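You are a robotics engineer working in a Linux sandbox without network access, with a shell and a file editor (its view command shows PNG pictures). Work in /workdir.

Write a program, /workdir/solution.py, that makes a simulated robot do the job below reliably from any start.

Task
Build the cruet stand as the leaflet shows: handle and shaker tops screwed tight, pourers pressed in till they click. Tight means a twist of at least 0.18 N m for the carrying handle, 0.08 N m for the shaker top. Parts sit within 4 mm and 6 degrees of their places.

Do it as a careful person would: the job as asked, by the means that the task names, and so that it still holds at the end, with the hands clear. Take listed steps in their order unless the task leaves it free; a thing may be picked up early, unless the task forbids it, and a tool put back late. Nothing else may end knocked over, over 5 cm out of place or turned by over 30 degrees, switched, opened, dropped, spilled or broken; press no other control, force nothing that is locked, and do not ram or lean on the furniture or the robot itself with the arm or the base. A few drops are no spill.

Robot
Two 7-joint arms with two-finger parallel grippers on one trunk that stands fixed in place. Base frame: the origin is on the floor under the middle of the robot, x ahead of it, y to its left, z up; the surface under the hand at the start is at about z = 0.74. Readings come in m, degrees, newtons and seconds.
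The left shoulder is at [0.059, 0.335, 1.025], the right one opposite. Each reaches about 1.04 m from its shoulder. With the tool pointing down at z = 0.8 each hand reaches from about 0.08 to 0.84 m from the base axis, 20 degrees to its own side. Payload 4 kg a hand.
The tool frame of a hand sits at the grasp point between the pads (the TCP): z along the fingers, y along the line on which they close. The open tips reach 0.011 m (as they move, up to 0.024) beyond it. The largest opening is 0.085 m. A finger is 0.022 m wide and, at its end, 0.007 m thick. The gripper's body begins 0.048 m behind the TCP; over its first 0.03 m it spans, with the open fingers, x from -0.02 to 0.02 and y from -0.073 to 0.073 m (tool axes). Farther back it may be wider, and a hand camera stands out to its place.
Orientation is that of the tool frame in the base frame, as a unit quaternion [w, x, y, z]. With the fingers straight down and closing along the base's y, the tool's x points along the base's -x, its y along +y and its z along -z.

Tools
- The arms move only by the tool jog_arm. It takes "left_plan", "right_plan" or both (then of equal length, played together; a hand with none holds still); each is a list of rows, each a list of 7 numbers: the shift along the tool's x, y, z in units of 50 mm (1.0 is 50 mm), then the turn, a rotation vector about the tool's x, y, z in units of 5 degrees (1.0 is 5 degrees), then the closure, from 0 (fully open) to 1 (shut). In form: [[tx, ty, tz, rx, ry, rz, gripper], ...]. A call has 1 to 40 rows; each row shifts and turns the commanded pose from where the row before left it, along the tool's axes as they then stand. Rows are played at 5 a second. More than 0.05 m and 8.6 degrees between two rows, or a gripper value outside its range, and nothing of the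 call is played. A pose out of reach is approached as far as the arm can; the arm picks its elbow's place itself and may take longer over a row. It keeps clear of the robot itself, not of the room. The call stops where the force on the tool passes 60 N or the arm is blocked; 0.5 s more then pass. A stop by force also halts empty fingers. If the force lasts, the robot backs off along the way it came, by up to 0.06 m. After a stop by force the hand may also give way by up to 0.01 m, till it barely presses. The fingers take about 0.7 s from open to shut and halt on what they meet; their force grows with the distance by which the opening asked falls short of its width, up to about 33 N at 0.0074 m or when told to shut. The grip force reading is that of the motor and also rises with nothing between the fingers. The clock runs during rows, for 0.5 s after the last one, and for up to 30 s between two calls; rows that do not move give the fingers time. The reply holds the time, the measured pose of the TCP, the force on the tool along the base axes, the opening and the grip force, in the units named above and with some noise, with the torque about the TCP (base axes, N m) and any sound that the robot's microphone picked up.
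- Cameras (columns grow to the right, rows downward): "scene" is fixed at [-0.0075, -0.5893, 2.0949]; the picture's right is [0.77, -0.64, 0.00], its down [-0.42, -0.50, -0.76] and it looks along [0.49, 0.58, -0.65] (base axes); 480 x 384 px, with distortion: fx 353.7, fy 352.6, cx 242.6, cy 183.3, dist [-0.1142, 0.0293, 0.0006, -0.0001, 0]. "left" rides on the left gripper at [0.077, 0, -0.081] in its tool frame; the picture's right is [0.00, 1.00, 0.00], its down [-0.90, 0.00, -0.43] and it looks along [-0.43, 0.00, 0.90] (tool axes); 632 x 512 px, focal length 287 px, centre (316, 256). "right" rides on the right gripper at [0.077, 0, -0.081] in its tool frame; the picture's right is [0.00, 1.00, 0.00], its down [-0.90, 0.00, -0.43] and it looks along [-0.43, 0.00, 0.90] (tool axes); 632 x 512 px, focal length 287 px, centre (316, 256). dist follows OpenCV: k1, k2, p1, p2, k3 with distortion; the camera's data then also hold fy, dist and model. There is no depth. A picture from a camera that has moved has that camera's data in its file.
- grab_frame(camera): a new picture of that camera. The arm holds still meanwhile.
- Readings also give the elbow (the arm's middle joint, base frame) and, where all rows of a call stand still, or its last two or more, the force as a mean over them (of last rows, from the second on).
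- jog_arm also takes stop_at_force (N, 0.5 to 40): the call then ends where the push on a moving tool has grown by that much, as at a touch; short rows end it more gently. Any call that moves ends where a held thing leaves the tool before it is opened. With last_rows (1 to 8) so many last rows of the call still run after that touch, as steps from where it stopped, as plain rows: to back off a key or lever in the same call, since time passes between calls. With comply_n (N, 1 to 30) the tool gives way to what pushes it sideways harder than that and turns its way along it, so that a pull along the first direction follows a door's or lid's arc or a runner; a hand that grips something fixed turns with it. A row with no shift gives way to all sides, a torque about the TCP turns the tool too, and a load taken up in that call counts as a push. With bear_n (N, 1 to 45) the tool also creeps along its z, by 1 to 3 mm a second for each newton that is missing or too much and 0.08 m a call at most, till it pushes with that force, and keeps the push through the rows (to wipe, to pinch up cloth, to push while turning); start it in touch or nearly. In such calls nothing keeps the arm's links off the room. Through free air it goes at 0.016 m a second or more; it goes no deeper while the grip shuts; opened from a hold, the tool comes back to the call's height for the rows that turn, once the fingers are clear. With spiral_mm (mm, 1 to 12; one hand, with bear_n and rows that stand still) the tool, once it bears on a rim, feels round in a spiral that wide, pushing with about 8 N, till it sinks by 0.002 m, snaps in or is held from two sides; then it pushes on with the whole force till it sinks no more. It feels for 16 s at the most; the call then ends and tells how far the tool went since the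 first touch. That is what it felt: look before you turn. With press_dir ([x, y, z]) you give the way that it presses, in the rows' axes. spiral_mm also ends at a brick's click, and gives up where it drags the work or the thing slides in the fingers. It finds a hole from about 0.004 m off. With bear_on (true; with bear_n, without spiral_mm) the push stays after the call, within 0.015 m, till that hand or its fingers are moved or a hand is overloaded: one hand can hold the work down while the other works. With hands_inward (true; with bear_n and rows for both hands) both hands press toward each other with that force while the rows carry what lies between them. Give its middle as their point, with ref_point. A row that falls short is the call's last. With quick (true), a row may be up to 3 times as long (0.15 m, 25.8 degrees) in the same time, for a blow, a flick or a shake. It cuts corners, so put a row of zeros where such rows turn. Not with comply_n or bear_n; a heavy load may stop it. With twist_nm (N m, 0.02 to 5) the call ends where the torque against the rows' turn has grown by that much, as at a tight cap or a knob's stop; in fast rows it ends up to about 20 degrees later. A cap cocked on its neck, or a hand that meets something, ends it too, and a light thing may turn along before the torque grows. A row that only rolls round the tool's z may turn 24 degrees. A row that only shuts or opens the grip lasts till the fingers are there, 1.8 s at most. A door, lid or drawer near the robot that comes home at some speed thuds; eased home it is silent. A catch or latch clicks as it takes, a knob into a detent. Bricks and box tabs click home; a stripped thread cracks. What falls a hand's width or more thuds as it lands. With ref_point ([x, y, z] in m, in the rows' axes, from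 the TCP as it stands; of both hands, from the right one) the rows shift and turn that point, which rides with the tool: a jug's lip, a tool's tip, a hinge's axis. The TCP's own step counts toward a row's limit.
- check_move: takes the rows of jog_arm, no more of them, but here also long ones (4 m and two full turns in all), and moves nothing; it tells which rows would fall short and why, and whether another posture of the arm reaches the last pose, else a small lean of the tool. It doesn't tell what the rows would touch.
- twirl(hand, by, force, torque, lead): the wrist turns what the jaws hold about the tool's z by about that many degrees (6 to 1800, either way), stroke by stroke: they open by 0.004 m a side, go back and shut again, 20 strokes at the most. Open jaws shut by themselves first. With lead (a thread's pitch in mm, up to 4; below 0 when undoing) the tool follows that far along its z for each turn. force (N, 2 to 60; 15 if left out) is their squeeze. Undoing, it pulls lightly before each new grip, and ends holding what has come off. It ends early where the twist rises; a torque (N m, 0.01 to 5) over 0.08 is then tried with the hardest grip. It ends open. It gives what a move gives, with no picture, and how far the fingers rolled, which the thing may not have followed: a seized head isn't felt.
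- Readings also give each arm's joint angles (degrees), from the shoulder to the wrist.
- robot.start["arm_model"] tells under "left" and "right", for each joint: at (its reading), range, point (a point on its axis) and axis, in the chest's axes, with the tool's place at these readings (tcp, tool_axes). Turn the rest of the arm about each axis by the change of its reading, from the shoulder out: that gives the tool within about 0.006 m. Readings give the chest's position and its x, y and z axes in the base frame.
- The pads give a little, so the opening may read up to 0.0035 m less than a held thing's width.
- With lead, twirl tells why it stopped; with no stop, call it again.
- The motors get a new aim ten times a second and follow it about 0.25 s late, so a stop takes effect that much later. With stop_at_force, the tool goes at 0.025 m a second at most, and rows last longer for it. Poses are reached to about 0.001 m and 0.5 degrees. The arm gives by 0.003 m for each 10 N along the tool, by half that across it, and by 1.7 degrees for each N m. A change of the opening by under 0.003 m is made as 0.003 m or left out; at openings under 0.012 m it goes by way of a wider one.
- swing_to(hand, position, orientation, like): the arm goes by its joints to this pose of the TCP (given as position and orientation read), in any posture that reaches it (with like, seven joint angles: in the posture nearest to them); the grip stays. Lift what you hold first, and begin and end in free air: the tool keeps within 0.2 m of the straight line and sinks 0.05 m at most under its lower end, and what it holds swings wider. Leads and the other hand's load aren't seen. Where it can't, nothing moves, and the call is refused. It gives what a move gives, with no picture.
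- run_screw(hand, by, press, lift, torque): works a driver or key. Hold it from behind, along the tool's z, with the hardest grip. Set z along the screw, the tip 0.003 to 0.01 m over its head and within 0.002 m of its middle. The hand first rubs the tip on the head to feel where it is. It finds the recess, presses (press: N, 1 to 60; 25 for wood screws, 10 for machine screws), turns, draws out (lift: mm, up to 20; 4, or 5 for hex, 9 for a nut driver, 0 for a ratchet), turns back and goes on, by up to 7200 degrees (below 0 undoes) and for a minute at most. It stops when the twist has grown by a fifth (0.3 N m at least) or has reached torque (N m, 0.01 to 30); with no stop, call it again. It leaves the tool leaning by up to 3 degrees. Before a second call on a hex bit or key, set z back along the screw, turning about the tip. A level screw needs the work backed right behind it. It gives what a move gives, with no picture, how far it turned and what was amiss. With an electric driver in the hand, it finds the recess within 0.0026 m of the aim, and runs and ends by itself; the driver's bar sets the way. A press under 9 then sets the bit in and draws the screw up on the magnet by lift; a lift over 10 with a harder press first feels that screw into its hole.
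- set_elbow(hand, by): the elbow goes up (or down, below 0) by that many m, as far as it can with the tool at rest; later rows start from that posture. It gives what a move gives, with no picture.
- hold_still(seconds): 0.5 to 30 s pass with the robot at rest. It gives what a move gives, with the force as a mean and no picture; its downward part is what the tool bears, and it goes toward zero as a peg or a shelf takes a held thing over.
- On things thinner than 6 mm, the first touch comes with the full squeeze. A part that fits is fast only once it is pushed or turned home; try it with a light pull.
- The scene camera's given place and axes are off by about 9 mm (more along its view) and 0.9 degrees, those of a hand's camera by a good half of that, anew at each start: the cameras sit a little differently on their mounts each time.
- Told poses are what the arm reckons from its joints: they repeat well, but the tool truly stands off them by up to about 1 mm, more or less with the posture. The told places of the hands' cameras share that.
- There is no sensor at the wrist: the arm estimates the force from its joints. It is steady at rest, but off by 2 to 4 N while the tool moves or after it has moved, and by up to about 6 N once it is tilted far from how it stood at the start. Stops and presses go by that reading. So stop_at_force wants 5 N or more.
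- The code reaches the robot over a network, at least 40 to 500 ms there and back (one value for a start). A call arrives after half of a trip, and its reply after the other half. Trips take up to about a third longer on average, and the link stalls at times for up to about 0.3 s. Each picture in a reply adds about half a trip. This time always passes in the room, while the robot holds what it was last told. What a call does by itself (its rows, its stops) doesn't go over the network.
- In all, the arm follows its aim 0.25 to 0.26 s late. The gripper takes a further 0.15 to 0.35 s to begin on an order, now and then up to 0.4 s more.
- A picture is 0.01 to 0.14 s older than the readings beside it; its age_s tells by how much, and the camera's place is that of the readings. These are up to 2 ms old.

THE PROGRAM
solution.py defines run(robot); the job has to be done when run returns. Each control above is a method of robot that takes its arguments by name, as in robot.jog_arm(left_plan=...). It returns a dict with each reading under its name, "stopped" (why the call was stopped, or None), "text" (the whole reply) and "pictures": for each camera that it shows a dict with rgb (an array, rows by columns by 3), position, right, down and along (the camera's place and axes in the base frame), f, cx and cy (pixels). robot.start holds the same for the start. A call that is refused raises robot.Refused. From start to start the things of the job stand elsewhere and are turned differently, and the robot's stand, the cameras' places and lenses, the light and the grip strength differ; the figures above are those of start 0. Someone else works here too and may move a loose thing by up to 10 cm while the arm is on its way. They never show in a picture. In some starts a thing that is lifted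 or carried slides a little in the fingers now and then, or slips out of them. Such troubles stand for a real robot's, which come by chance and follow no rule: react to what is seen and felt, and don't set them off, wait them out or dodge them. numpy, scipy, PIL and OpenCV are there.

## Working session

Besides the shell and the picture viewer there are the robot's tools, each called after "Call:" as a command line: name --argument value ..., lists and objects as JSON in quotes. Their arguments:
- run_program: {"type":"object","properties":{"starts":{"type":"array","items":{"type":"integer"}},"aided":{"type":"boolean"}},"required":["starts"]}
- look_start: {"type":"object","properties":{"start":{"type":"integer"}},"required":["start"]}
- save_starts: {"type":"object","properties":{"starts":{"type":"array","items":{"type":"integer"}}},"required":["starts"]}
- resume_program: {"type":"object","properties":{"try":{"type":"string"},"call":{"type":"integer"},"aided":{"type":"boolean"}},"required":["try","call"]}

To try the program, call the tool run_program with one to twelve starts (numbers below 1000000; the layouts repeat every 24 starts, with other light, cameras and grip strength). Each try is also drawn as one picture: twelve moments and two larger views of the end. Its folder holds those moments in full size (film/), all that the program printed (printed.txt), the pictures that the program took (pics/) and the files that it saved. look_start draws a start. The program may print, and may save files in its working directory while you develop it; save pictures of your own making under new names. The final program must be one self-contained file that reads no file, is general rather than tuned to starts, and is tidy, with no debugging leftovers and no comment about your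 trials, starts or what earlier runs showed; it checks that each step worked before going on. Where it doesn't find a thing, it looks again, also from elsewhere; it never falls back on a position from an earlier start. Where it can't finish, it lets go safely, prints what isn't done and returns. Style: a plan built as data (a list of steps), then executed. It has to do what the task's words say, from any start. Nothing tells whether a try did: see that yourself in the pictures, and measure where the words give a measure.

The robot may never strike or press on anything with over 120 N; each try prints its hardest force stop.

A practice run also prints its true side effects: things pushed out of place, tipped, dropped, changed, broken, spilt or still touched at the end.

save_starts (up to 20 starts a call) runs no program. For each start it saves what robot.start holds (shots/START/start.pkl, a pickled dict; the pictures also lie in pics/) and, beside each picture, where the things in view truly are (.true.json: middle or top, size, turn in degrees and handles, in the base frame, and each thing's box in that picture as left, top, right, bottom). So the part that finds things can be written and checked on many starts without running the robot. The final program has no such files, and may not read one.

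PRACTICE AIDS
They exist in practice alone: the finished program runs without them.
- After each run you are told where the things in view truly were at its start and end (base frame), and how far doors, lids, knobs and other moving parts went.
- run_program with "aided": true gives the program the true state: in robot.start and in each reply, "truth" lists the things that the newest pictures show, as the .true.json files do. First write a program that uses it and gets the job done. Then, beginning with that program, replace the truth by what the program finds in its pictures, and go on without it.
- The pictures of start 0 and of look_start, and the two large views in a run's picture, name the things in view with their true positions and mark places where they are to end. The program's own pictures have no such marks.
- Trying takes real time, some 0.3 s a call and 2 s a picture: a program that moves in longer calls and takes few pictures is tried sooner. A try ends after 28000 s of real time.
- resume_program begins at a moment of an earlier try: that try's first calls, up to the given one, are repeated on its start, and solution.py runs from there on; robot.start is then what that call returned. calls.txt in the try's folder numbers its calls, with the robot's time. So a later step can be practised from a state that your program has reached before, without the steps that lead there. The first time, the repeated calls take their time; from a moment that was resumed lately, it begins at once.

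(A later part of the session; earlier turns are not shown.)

Call:
run_program --starts '[397,421,404,405,406,407,408,409,410,411,412,413]'

```text
start 397: the program ran to its end; ended at 1708 s after 990 calls; force stops 0; side effects: none; picture: runs/039_start397/film.png
truly, at the start (base frame, m): cruet stand middle [0.592, -0.029, 0.774], turned 108.0 degrees; holed rail middle [0.595, 0.23, 0.774], turned -90.0 degrees; green oil cruet middle [0.757, -0.284, 0.806], turned 32.0 degrees; brown vinegar cruet middle [0.767, -0.156, 0.806], turned -64.0 degrees; white salt shaker middle [0.662, -0.32, 0.783], turned 65.0 degrees; black pepper shaker middle [0.682, -0.175, 0.783], turned -149.0 degrees; blue toothpick pot middle [0.624, -0.228, 0.783], turned -148.0 degrees; carrying handle middle [0.686, 0.258, 0.772], turned -100.0 degrees; pourer middle [0.638, 0.119, 0.75], turned 83.0 degrees; pourer middle [0.7, 0.122, 0.75], turned 65.0 degrees; shaker top middle [0.567, -0.198, 0.758], turned 117.0 degrees; shaker top middle [0.591, -0.295, 0.758], turned -8.0 degrees; white cruet board middle [0.648, -0.252, 0.745], turned -91.0 degrees; red drying board middle [0.65, 0.23, 0.756], turned -90.0 degrees
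truly, at the end (base frame, m): cruet stand middle [0.421, -0.001, 0.774], turned 177.0 degrees; holed rail middle [0.421, -0.001, 0.788], turned 176.0 degrees; green oil cruet middle [0.468, -0.031, 0.812], turned 166.0 degrees; brown vinegar cruet middle [0.373, -0.024, 0.812], turned -64.0 degrees; white salt shaker middle [0.475, 0.029, 0.789], turned 85.0 degrees; black pepper shaker middle [0.37, 0.037, 0.789], turned 18.0 degrees; blue toothpick pot middle [0.423, 0.035, 0.789], turned -148.0 degrees; carrying handle middle [0.419, -0.027, 0.855], turned -122.0 degrees; pourer middle [0.468, -0.031, 0.882], turned 90.0 degrees; pourer middle [0.373, -0.024, 0.882], turned -110.0 degrees; shaker top middle [0.475, 0.029, 0.823], turned -117.0 degrees; shaker top middle [0.37, 0.037, 0.823], turned 144.0 degrees; white cruet board middle [0.648, -0.252, 0.745], turned -91.0 degrees; blue saucer middle [0.57, -0.6, 0.758], turned -90.0 degrees
vinegar pourer: the pourer is never where it was seen
The cruet stand is built.

start 421: the program ran to its end; ended at 1786 s after 966 calls; force stops 0; side effects: none; picture: runs/039_start421/film.png
truly, at the start (base frame, m): cruet stand middle [0.592, -0.029, 0.774], turned 108.0 degrees; holed rail middle [0.595, 0.23, 0.774], turned -90.0 degrees; green oil cruet middle [0.757, -0.284, 0.806], turned 32.0 degrees; brown vinegar cruet middle [0.767, -0.156, 0.806], turned -64.0 degrees; white salt shaker middle [0.662, -0.32, 0.783], turned 65.0 degrees; black pepper shaker middle [0.682, -0.175, 0.783], turned -149.0 degrees; blue toothpick pot middle [0.624, -0.228, 0.783], turned -148.0 degrees; carrying handle middle [0.686, 0.258, 0.772], turned -100.0 degrees; pourer middle [0.638,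 0.119, 0.75], turned 83.0 degrees; pourer middle [0.7, 0.122, 0.75], turned 65.0 degrees; shaker top middle [0.567, -0.198, 0.758], turned 117.0 degrees; shaker top middle [0.591, -0.295, 0.758], turned -8.0 degrees; white cruet board middle [0.648, -0.252, 0.745], turned -91.0 degrees; red drying board middle [0.65, 0.23, 0.756], turned -90.0 degrees
truly, at the end (base frame, m): cruet stand middle [0.423, -0.001, 0.774], turned 175.0 degrees; holed rail middle [0.423, 0.0, 0.788], turned 176.0 degrees; green oil cruet middle [0.468, -0.03, 0.812], turned 162.0 degrees; brown vinegar cruet middle [0.375, -0.023, 0.812], turned -63.0 degrees; white salt shaker middle [0.477, 0.029, 0.789], turned -121.0 degrees; black pepper shaker middle [0.373, 0.038, 0.789], turned -41.0 degrees; blue toothpick pot middle [0.426, 0.036, 0.789], turned -147.0 degrees; carrying handle middle [0.42, -0.026, 0.855], turned -124.0 degrees; pourer middle [0.468, -0.03, 0.882], turned 87.0 degrees; pourer middle [0.375, -0.023, 0.882], turned -86.0 degrees; shaker top middle [0.477, 0.029, 0.823], turned -143.0 degrees; shaker top middle [0.373, 0.038, 0.823], turned 101.0 degrees; white cruet board middle [0.648, -0.252, 0.745], turned -91.0 degrees; blue saucer middle [0.57, -0.6, 0.758], turned -90.0 degrees
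The cruet stand is built.

start 404: the program ran to its end; ended at 1794 s after 917 calls; force stops 0; side effects: none; picture: runs/039_start404/film.png
truly, at the start (base frame, m): cruet stand middle [0.608, 0.068, 0.774], turned 95.0 degrees; holed rail middle [0.588, 0.323, 0.774], turned -90.0 degrees; green oil cruet middle [0.728, -0.195, 0.806], turned -90.0 degrees; brown vinegar cruet middle [0.751, -0.08, 0.806], turned -167.0 degrees; white salt shaker middle [0.766, -0.302, 0.756], turned -3.0 degrees; black pepper shaker middle [0.681, -0.115, 0.783], turned 123.0 degrees; blue toothpick pot middle [0.618, -0.161, 0.783], turned -121.0 degrees; carrying handle middle [0.728, 0.256, 0.766], turned -41.0 degrees; pourer middle [0.697, 0.384, 0.772], turned -90.0 degrees; pourer middle [0.762, 0.147, 0.75], turned -56.0 degrees; shaker top middle [0.556, -0.058, 0.758], turned -135.0 degrees; shaker top middle [0.561, -0.208, 0.758], turned -124.0 degrees; red drying board middle [0.643, 0.324, 0.756], turned -90.0 degrees; white cruet board middle [0.65, -0.15, 0.745], turned -90.0 degrees
truly, at the end (base frame, m): cruet stand middle [0.419, 0.0, 0.774], turned 177.0 degrees; holed rail middle [0.418, 0.0, 0.788], turned 178.0 degrees; green oil cruet middle [0.464, -0.029, 0.812], turned -15.0 degrees; brown vinegar cruet middle [0.37, -0.025, 0.812], turned -167.0 degrees; white salt shaker middle [0.472, 0.032, 0.789], turned 151.0 degrees; black pepper shaker middle [0.368, 0.035, 0.789], turned -26.0 degrees; blue toothpick pot middle [0.42, 0.036, 0.789], turned -136.0 degrees; carrying handle middle [0.417, -0.026, 0.855], turned 79.0 degrees; pourer middle [0.464, -0.029, 0.882], turned -91.0 degrees; pourer middle [0.37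, -0.025, 0.882], turned -87.0 degrees; shaker top middle [0.472, 0.032, 0.823], turned 8.0 degrees; shaker top middle [0.368, 0.035, 0.823], turned -43.0 degrees; blue saucer middle [0.57, -0.5, 0.758], turned -90.0 degrees; glass holder middle [0.69, -0.497, 0.775], turned -90.0 degrees; red drying board middle [0.643, 0.324, 0.756], turned -89.0 degrees; white serving board middle [0.665, -0.5, 0.745], turned -90.0 degrees
The cruet stand is built.

start 405: the program ran to its end; ended at 1450 s after 892 calls; force stops 0; side effects: none; picture: runs/039_start405/film.png
truly, at the start (base frame, m): cruet stand middle [0.567, -0.022, 0.774], turned 33.0 degrees; holed rail middle [0.595, 0.23, 0.774], turned -90.0 degrees; green oil cruet middle [0.739, -0.341, 0.806], turned -86.0 degrees; brown vinegar cruet middle [0.736, -0.188, 0.806], turned -55.0 degrees; white salt shaker middle [0.636, -0.345, 0.783], turned -120.0 degrees; black pepper shaker middle [0.719, -0.277, 0.783], turned 129.0 degrees; blue toothpick pot middle [0.65, -0.25, 0.783], turned -90.0 degrees; carrying handle middle [0.691, 0.194, 0.772], turned -98.0 degrees; pourer middle [0.705, 0.29, 0.772], turned -90.0 degrees; pourer middle [0.586, 0.117, 0.75], turned -106.0 degrees; shaker top middle [0.567, -0.159, 0.758], turned -125.0 degrees; shaker top middle [0.575, -0.29, 0.758], turned -90.0 degrees; white cruet board middle [0.65, -0.25, 0.745], turned -90.0 degrees; red drying board middle [0.65, 0.23, 0.756], turned -90.0 degrees; blue saucer middle [0.57, -0.6, 0.758], turned -90.0 degrees; glass holder middle [0.69, -0.597, 0.775], turned -90.0 degrees
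truly, at the end (base frame, m): cruet stand middle [0.42, 0.001, 0.774], turned 178.0 degrees; holed rail middle [0.42, 0.002, 0.788], turned 178.0 degrees; green oil cruet middle [0.466, -0.027, 0.812], turned -71.0 degrees; brown vinegar cruet middle [0.37, -0.022, 0.812], turned -73.0 degrees; white salt shaker middle [0.473, 0.034, 0.789], turned -67.0 degrees; black pepper shaker middle [0.371, 0.037, 0.789], turned -120.0 degrees; blue toothpick pot middle [0.422, 0.038, 0.789], turned 76.0 degrees; carrying handle middle [0.419, -0.025, 0.855], turned -84.0 degrees; pourer middle [0.466, -0.027, 0.882], turned -122.0 degrees; pourer middle [0.37, -0.022, 0.882], turned -5.0 degrees; shaker top middle [0.473, 0.034, 0.823], turned 33.0 degrees; shaker top middle [0.371, 0.037, 0.823], turned -18.0 degrees; white cruet board middle [0.65, -0.25, 0.745], turned -90.0 degrees; blue saucer middle [0.57, -0.6, 0.758], turned -90.0 degrees
truly, parts that move: cake box lid turns from 90 (shut) to 0 (open) degrees: 0 at the start, 0 to 0 on the way, 0 at the end; cake box right lid wing turns from 90 (shut) to 0 (open) degrees: 0 at the start, 0 to 0 on the way, 0 at the end; cake box left lid wing turns from 90 (shut) to 0 (open) degrees: 0 at the start, 0 to 0 on the way, 0 at the end; cake box lid flap turns from 90 (shut) to 0 (open) degrees: 0 at the start, 0 to 0 on the way, 0 at the end
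The cruet stand is built.

start 406: the program ran to its end; ended at 1632 s after 944 calls; force stops 0; side effects: none; picture: runs/039_start406/film.png
truly, at the start (base frame, m): cruet stand middle [0.719, 0.105, 0.774], turned -78.0 degrees; holed rail middle [0.647, 0.328, 0.774], turned -97.0 degrees; green oil cruet middle [0.89, -0.3, 0.762], turned -90.0 degrees; brown vinegar cruet middle [0.896, -0.06, 0.762], turned 89.0 degrees; white salt shaker middle [0.7, -0.215, 0.783], turned -90.0 degrees; black pepper shaker middle [0.72, -0.081, 0.783], turned 11.0 degrees; blue toothpick pot middle [0.61, -0.083, 0.783], turned 54.0 degrees; carrying handle middle [0.754, 0.273, 0.772], turned 141.0 degrees; pourer middle [0.764, 0.373, 0.772], turned -97.0 degrees; pourer middle [0.756, 0.314, 0.772], turned -97.0 degrees; shaker top middle [0.638, -0.133, 0.758], turned -179.0 degrees; shaker top middle [0.756, -0.201, 0.758], turned 98.0 degrees; white cruet board middle [0.7, -0.15, 0.745], turned -90.0 degrees; red drying board middle [0.702, 0.321, 0.756], turned -97.0 degrees
truly, at the end (base frame, m): cruet stand middle [0.422, 0.0, 0.774], turned 178.0 degrees; holed rail middle [0.422, 0.0, 0.788], turned 179.0 degrees; green oil cruet middle [0.469, -0.027, 0.812], turned -10.0 degrees; brown vinegar cruet middle [0.372, -0.023, 0.812], turned -69.0 degrees; white salt shaker middle [0.475, 0.033, 0.789], turned -54.0 degrees; black pepper shaker middle [0.37, 0.036, 0.789], turned 62.0 degrees; blue toothpick pot middle [0.423, 0.036, 0.789], turned 25.0 degrees; carrying handle middle [0.421, -0.026, 0.855], turned 56.0 degrees; pourer middle [0.372, -0.023, 0.882], turned -130.0 degrees; pourer middle [0.469, -0.027, 0.882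], turned -133.0 degrees; shaker top middle [0.475, 0.033, 0.823], turned -113.0 degrees; shaker top middle [0.37, 0.036, 0.823], turned 163.0 degrees; blue saucer middle [0.62, -0.5, 0.758], turned -90.0 degrees; red napkin middle [0.468, -0.677, 0.768], its own corners [[0.447, -0.647, 0.741], [0.466, -0.801, 0.741], [0.564, -0.613, 0.767], [0.482, -0.528, 0.749]], 21% lying open
truly, parts that move: cake box back wall turns from 90 (shut) to 0 (open) degrees: -0 at the start, -0 to -0 on the way, -0 at the end; cake box lid turns from 90 (shut) to 0 (open) degrees: 0 at the start, 0 to 0 on the way, 0 at the end; cake box left lid wing turns from 90 (shut) to 0 (open) degrees: 0 at the start, 0 to 0 on the way, 0 at the end; cake box right lid wing turns from 90 (shut) to 0 (open) degrees: 0 at the start, 0 to 0 on the way, 0 at the end; cake box lid flap turns from 90 (shut) to 0 (open) degrees: 0 at the start, 0 to 0 on the way, 0 at the end
The cruet stand is built.

start 407: the program ran to its end; ended at 1483 s after 902 calls; force stops 0; side effects: none; picture: runs/039_start407/film.png
truly, at the start (base frame, m): cruet stand middle [0.675, 0.067, 0.774], turned 180.0 degrees; holed rail middle [0.595, 0.28, 0.774], turned -90.0 degrees; green oil cruet middle [0.844, -0.266, 0.762], turned 93.0 degrees; brown vinegar cruet middle [0.763, -0.169, 0.806], turned -40.0 degrees; white salt shaker middle [0.552, -0.178, 0.783], turned 68.0 degrees; black pepper shaker middle [0.687, -0.143, 0.783], turned -136.0 degrees; blue toothpick pot middle [0.65, -0.2, 0.783], turned -90.0 degrees; carrying handle middle [0.705, 0.22, 0.821], turned -90.0 degrees; pourer middle [0.73, 0.165, 0.75], turned 66.0 degrees; pourer middle [0.705, 0.28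, 0.772], turned -90.0 degrees; shaker top middle [0.604, -0.188, 0.758], turned -18.0 degrees; shaker top middle [0.575, -0.24, 0.758], turned -90.0 degrees; red drying board middle [0.65, 0.28, 0.756], turned -90.0 degrees; white cruet board middle [0.65, -0.2, 0.745], turned -90.0 degrees; blue saucer middle [0.57, -0.55, 0.758], turned -90.0 degrees
truly, at the end (base frame, m): cruet stand middle [0.423, -0.002, 0.774], turned 176.0 degrees; holed rail middle [0.422, -0.002, 0.788], turned 175.0 degrees; green oil cruet middle [0.468, -0.033, 0.812], turned -144.0 degrees; brown vinegar cruet middle [0.372, -0.024, 0.812], turned -45.0 degrees; white salt shaker middle [0.478, 0.028, 0.789], turned 162.0 degrees; black pepper shaker middle [0.374, 0.035, 0.789], turned 93.0 degrees; blue toothpick pot middle [0.425, 0.033, 0.789], turned -105.0 degrees; carrying handle middle [0.421, -0.027, 0.855], turned -98.0 degrees; pourer middle [0.372, -0.024, 0.882], turned 85.0 degrees; pourer middle [0.468, -0.033, 0.882], turned -91.0 degrees; shaker top middle [0.374, 0.035, 0.823], turned 71.0 degrees; shaker top middle [0.478, 0.028, 0.823], turned 32.0 degrees; blue saucer middle [0.57, -0.55, 0.758], turned -90.0 degrees; white cruet board middle [0.65, -0.2, 0.745], turned -90.0 degrees
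truly, parts that move: cake box back wall turns from 90 (shut) to 0 (open) degrees: -0 at the start, -0 to -0 on the way, -0 at the end; cake box lid turns from 90 (shut) to 0 (open) degrees: 0 at the start, 0 to 0 on the way, 0 at the end; cake box left lid wing turns from 90 (shut) to 0 (open) degrees: 0 at the start, 0 to 0 on the way, 0 at the end; cake box right lid wing turns from 90 (shut) to 0 (open) degrees: 0 at the start, 0 to 0 on the way, 0 at the end
The cruet stand is built.

start 408: the program ran to its end; ended at 1394 s after 814 calls; force stops 0; side effects: none; picture: runs/039_start408/film.png
truly, at the start (base frame, m): cruet stand middle [0.636, 0.026, 0.774], turned 74.0 degrees; holed rail middle [0.643, 0.249, 0.774], turned -68.0 degrees; green oil cruet middle [0.781, -0.24, 0.806], turned -88.0 degrees; brown vinegar cruet middle [0.778, -0.15, 0.806], turned -88.0 degrees; white salt shaker middle [0.691, -0.278, 0.783], turned -126.0 degrees; black pepper shaker middle [0.691, -0.144, 0.783], turned 117.0 degrees; blue toothpick pot middle [0.701, -0.198, 0.783], turned -88.0 degrees; carrying handle middle [0.744, 0.239, 0.772], turned -144.0 degrees; pourer middle [0.723, 0.346, 0.772], turned -68.0 degrees; pourer middle [0.745, 0.29, 0.772], turned -68.0 degrees; shaker top middle [0.629, -0.186, 0.758], turned -118.0 degrees; shaker top middle [0.605, -0.125, 0.758], turned 74.0 degrees; red drying board middle [0.694, 0.27, 0.756], turned -68.0 degrees; white cruet board middle [0.701, -0.198, 0.745], turned -88.0 degrees
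truly, at the end (base frame, m): cruet stand middle [0.419, 0.0, 0.774], turned 180.0 degrees; holed rail middle [0.418, 0.0, 0.788], turned 179.0 degrees; green oil cruet middle [0.467, -0.028, 0.812], turned 61.0 degrees; brown vinegar cruet middle [0.37, -0.026, 0.812], turned -88.0 degrees; white salt shaker middle [0.472, 0.034, 0.789], turned -20.0 degrees; black pepper shaker middle [0.366, 0.032, 0.789], turned -164.0 degrees; blue toothpick pot middle [0.419, 0.036, 0.789], turned -127.0 degrees; carrying handle middle [0.418, -0.027, 0.855], turned -76.0 degrees; pourer middle [0.467, -0.028, 0.882], turned -69.0 degrees; pourer middle [0.37, -0.026, 0.882], turned -87.0 degrees; shaker top middle [0.366, 0.032, 0.823], turned 1.0 degrees; shaker top middle [0.472, 0.034, 0.823], turned -164.0 degrees; blue saucer middle [0.62, -0.55, 0.758], turned -90.0 degrees
truly, parts that move: cake box back wall turns from 90 (shut) to 0 (open) degrees: -0 at the start, -0 to -0 on the way, -0 at the end; cake box lid turns from 90 (shut) to 0 (open) degrees: 0 at the start, 0 to 0 on the way, 0 at the end; cake box right lid wing turns from 90 (shut) to 0 (open) degrees: 0 at the start, 0 to 0 on the way, 0 at the end; cake box left lid wing turns from 90 (shut) to 0 (open) degrees: 0 at the start, 0 to 0 on the way, 0 at the end
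The cruet stand is built.

start 409: the program ran to its end; ended at 2002 s after 1153 calls; force stops 0; side effects: none; picture: runs/039_start409/film.png
truly, at the start (base frame, m): cruet stand middle [0.599, -0.122, 0.774], turned -8.0 degrees; holed rail middle [0.545, 0.13, 0.774], turned -90.0 degrees; green oil cruet middle [0.68, -0.53, 0.763], turned 176.0 degrees; brown vinegar cruet middle [0.703, -0.264, 0.806], turned 105.0 degrees; white salt shaker middle [0.422, -0.287, 0.756], turned 89.0 degrees; black pepper shaker middle [0.533, -0.377, 0.783], turned 68.0 degrees; blue toothpick pot middle [0.602, -0.411, 0.783], turned -108.0 degrees; carrying handle middle [0.677, 0.085, 0.772], turned 127.0 degrees; pourer middle [0.655, 0.19, 0.772], turned -90.0 degrees; pourer middle [0.548, 0.021, 0.75], turned 109.0 degrees; shaker top middle [0.587, -0.294, 0.758], turned 88.0 degrees; shaker top middle [0.658, -0.392, 0.758], turned -128.0 degrees; red drying board middle [0.6, 0.13, 0.756], turned -90.0 degrees; white cruet board middle [0.6, -0.35, 0.745], turned -90.0 degrees; cruet stand leaflet middle [0.853, -0.074, 0.873], turned -92.0 degrees; blue saucer middle [0.52, -0.7, 0.758], turned -90.0 degrees
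truly, at the end (base frame, m): cruet stand middle [0.381, -0.051, 0.774], turned -179.0 degrees; holed rail middle [0.38, -0.051, 0.788], turned -179.0 degrees; green oil cruet middle [0.429, -0.077, 0.812], turned 157.0 degrees; brown vinegar cruet middle [0.332, -0.077, 0.812], turned 142.0 degrees; white salt shaker middle [0.432, -0.018, 0.789], turned 122.0 degrees; black pepper shaker middle [0.329, -0.02, 0.789], turned 94.0 degrees; blue toothpick pot middle [0.38, -0.015, 0.789], turned 57.0 degrees; carrying handle middle [0.381, -0.077, 0.855], turned -126.0 degrees; pourer middle [0.429, -0.077, 0.882], turned -31.0 degrees; pourer middle [0.332, -0.077, 0.882], turned 37.0 degrees; shaker top middle [0.432, -0.018, 0.823], turned 128.0 degrees; shaker top middle [0.329, -0.02, 0.823], turned 16.0 degrees; white cruet board middle [0.6, -0.35, 0.745], turned -90.0 degrees
salt top: it slipped from the fingers
salt top: the fingers did not close on it
The cruet stand is built.

start 410: the program ran to its end; ended at 1726 s after 886 calls; force stops 0; side effects: none; picture: runs/039_start410/film.png
truly, at the start (base frame, m): cruet stand middle [0.64, -0.01, 0.774], turned -178.0 degrees; holed rail middle [0.606, 0.208, 0.774], turned -77.0 degrees; green oil cruet middle [0.728, -0.329, 0.806], turned 141.0 degrees; brown vinegar cruet middle [0.735, -0.204, 0.806], turned -88.0 degrees; white salt shaker middle [0.624, -0.337, 0.783], turned -125.0 degrees; black pepper shaker middle [0.639, -0.119, 0.756], turned 2.0 degrees; blue toothpick pot middle [0.658, -0.252, 0.783], turned -88.0 degrees; carrying handle middle [0.755, 0.171, 0.765], turned -172.0 degrees; pourer middle [0.699, 0.292, 0.772], turned -77.0 degrees; pourer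 middle [0.713, 0.233, 0.772], turned -77.0 degrees; shaker top middle [0.563, -0.185, 0.758], turned 142.0 degrees; shaker top middle [0.569, -0.267, 0.758], turned -81.0 degrees; white cruet board middle [0.658, -0.252, 0.745], turned -88.0 degrees; red drying board middle [0.659, 0.221, 0.756], turned -77.0 degrees
truly, at the end (base frame, m): cruet stand middle [0.422, 0.0, 0.774], turned 177.0 degrees; holed rail middle [0.422, 0.0, 0.788], turned 177.0 degrees; green oil cruet middle [0.47, -0.029, 0.812], turned 142.0 degrees; brown vinegar cruet middle [0.373, -0.024, 0.812], turned -11.0 degrees; white salt shaker middle [0.477, 0.031, 0.789], turned -89.0 degrees; black pepper shaker middle [0.373, 0.037, 0.789], turned 124.0 degrees; blue toothpick pot middle [0.425, 0.036, 0.789], turned -103.0 degrees; carrying handle middle [0.421, -0.026, 0.855], turned 115.0 degrees; pourer middle [0.47, -0.029, 0.882], turned -79.0 degrees; pourer middle [0.373, -0.024, 0.882], turned -95.0 degrees; shaker top middle [0.477, 0.031, 0.823], turned -167.0 degrees; shaker top middle [0.373, 0.037, 0.823], turned 40.0 degrees; white cruet board middle [0.658, -0.252, 0.745], turned -88.0 degrees; blue saucer middle [0.57, -0.6, 0.758], turned -90.0 degrees
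rail: it slipped from the fingers
pepper shaker: it slipped from the fingers
The cruet stand is built.

start 411: the program ran to its end; ended at 1637 s after 925 calls; force stops 0; side effects: none; picture: runs/039_start411/film.png
truly, at the start (base frame, m): cruet stand middle [0.638, 0.072, 0.774], turned 13.0 degrees; holed rail middle [0.594, 0.28, 0.774], turned -91.0 degrees; green oil cruet middle [0.474, -0.223, 0.762], turned -88.0 degrees; brown vinegar cruet middle [0.773, -0.118, 0.806], turned 174.0 degrees; white salt shaker middle [0.672, -0.342, 0.756], turned 7.0 degrees; black pepper shaker middle [0.584, -0.105, 0.783], turned 85.0 degrees; blue toothpick pot middle [0.724, -0.227, 0.783], turned -44.0 degrees; carrying handle middle [0.712, 0.24, 0.771], turned 130.0 degrees; pourer middle [0.705, 0.34, 0.772], turned -90.0 degrees; pourer middle [0.705, 0.28, 0.772], turned -90.0 degrees; shaker top middle [0.61, -0.176, 0.758], turned 60.0 degrees; shaker top middle [0.67, -0.105, 0.758], turned -26.0 degrees; red drying board middle [0.65, 0.28, 0.756], turned -90.0 degrees; white cruet board middle [0.666, -0.189, 0.745], turned -87.0 degrees; cruet stand leaflet middle [0.913, 0.206, 0.873], turned -90.0 degrees
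truly, at the end (base frame, m): cruet stand middle [0.418, 0.0, 0.774], turned 180.0 degrees; holed rail middle [0.418, 0.001, 0.788], turned 180.0 degrees; green oil cruet middle [0.466, -0.026, 0.812], turned -50.0 degrees; brown vinegar cruet middle [0.371, -0.025, 0.812], turned 173.0 degrees; white salt shaker middle [0.469, 0.035, 0.789], turned 69.0 degrees; black pepper shaker middle [0.366, 0.035, 0.789], turned -149.0 degrees; blue toothpick pot middle [0.419, 0.037, 0.789], turned 167.0 degrees; carrying handle middle [0.418, -0.026, 0.855], turned 50.0 degrees; pourer middle [0.466, -0.026, 0.882], turned -12.0 degrees; pourer middle [0.371, -0.025, 0.882], turned -30.0 degrees; shaker top middle [0.469, 0.035, 0.823], turned -175.0 degrees; shaker top middle [0.366, 0.035, 0.823], turned 106.0 degrees; blue saucer middle [0.57, -0.55, 0.758], turned -90.0 degrees; white cruet board middle [0.666, -0.189, 0.745], turned -87.0 degrees
The cruet stand is built.

start 412: the program ran to its end; ended at 1774 s after 1039 calls; force stops 0; side effects: none; picture: runs/039_start412/film.png
truly, at the start (base frame, m): cruet stand middle [0.568, -0.117, 0.774], turned -34.0 degrees; holed rail middle [0.595, 0.13, 0.774], turned -90.0 degrees; green oil cruet middle [0.843, -0.469, 0.762], turned 89.0 degrees; brown vinegar cruet middle [0.748, -0.322, 0.806], turned -93.0 degrees; white salt shaker middle [0.633, -0.439, 0.783], turned -31.0 degrees; black pepper shaker middle [0.662, -0.214, 0.756], turned 153.0 degrees; blue toothpick pot middle [0.682, -0.326, 0.783], turned 75.0 degrees; carrying handle middle [0.705, 0.07, 0.821], turned -90.0 degrees; pourer middle [0.557, 0.017, 0.75], turned 67.0 degrees; pourer middle [0.684, 0.016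, 0.75], turned -118.0 degrees; shaker top middle [0.6, -0.359, 0.758], turned -170.0 degrees; shaker top middle [0.703, -0.41, 0.758], turned -81.0 degrees; red drying board middle [0.65, 0.13, 0.756], turned -90.0 degrees; white cruet board middle [0.65, -0.35, 0.745], turned -90.0 degrees; blue saucer middle [0.57, -0.7, 0.758], turned -90.0 degrees; glass holder middle [0.69, -0.697, 0.775], turned -90.0 degrees
truly, at the end (base frame, m): cruet stand middle [0.421, -0.001, 0.774], turned 176.0 degrees; holed rail middle [0.42, -0.001, 0.788], turned 176.0 degrees; green oil cruet middle [0.466, -0.031, 0.812], turned -128.0 degrees; brown vinegar cruet middle [0.372, -0.025, 0.812], turned -156.0 degrees; white salt shaker middle [0.476, 0.029, 0.789], turned 51.0 degrees; black pepper shaker middle [0.371, 0.036, 0.789], turned -14.0 degrees; blue toothpick pot middle [0.423, 0.035, 0.789], turned 60.0 degrees; carrying handle middle [0.419, -0.027, 0.855], turned -103.0 degrees; pourer middle [0.466, -0.031, 0.882], turned 65.0 degrees; pourer middle [0.372, -0.025, 0.882], turned -3.0 degrees; shaker top middle [0.476, 0.029, 0.823], turned -58.0 degrees; shaker top middle [0.371, 0.036, 0.823], turned 7.0 degrees; white cruet board middle [0.65, -0.35, 0.745], turned -90.0 degrees
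The cruet stand is built.

start 413: the program ran to its end; ended at 1932 s after 1086 calls; force stops 0; side effects: none; picture: runs/039_start413/film.png
truly, at the start (base frame, m): cruet stand middle [0.634, -0.054, 0.774], turned -86.0 degrees; holed rail middle [0.595, 0.18, 0.774], turned -90.0 degrees; green oil cruet middle [0.749, -0.336, 0.806], turned -66.0 degrees; brown vinegar cruet middle [0.673, -0.13, 0.779], turned 9.0 degrees; white salt shaker middle [0.65, -0.365, 0.783], turned -90.0 degrees; black pepper shaker middle [0.566, -0.317, 0.783], turned -116.0 degrees; blue toothpick pot middle [0.681, -0.291, 0.783], turned -156.0 degrees; carrying handle middle [0.725, 0.129, 0.772], turned 134.0 degrees; pourer middle [0.64, 0.069, 0.75], turned -65.0 degrees; pourer middle [0.701, 0.071, 0.75], turned 82.0 degrees; shaker top middle [0.575, -0.26, 0.758], turned -90.0 degrees; shaker top middle [0.567, -0.205, 0.758], turned -136.0 degrees; white cruet board middle [0.65, -0.3, 0.745], turned -90.0 degrees; blue saucer middle [0.57, -0.65, 0.758], turned -90.0 degrees; red drying board middle [0.65, 0.18, 0.756], turned -90.0 degrees; glass holder middle [0.69, -0.647, 0.775], turned -90.0 degrees
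truly, at the end (base frame, m): cruet stand middle [0.423, 0.0, 0.774], turned 175.0 degrees; holed rail middle [0.423, 0.0, 0.788], turned 175.0 degrees; green oil cruet middle [0.47, -0.03, 0.812], turned -66.0 degrees; brown vinegar cruet middle [0.373, -0.023, 0.812], turned 36.0 degrees; white salt shaker middle [0.478, 0.029, 0.789], turned -58.0 degrees; black pepper shaker middle [0.374, 0.038, 0.789], turned 62.0 degrees; blue toothpick pot middle [0.425, 0.036, 0.789], turned -171.0 degrees; carrying handle middle [0.421, -0.026, 0.855], turned -72.0 degrees; pourer middle [0.47, -0.03, 0.882], turned 138.0 degrees; pourer middle [0.373, -0.023, 0.882], turned 2.0 degrees; shaker top middle [0.374, 0.038, 0.823], turned 21.0 degrees; shaker top middle [0.478, 0.029, 0.823], turned -103.0 degrees; white cruet board middle [0.65, -0.3, 0.745], turned -90.0 degrees
vinegar pourer: it slipped from the fingers
pepper shaker: it slipped from the fingers
The cruet stand is built.
```

```bash
cd /workdir && md5sum solution.py dev/final_candidate3.py && python -m py_compile solution.py && echo compiled && wc -l solution.py
```

```text
5dfd8bfb95361e23beec8487154fe6da  solution.py
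5dfd8bfb95361e23beec8487154fe6da  dev/final_candidate3.py
compiled
1892 solution.py
```

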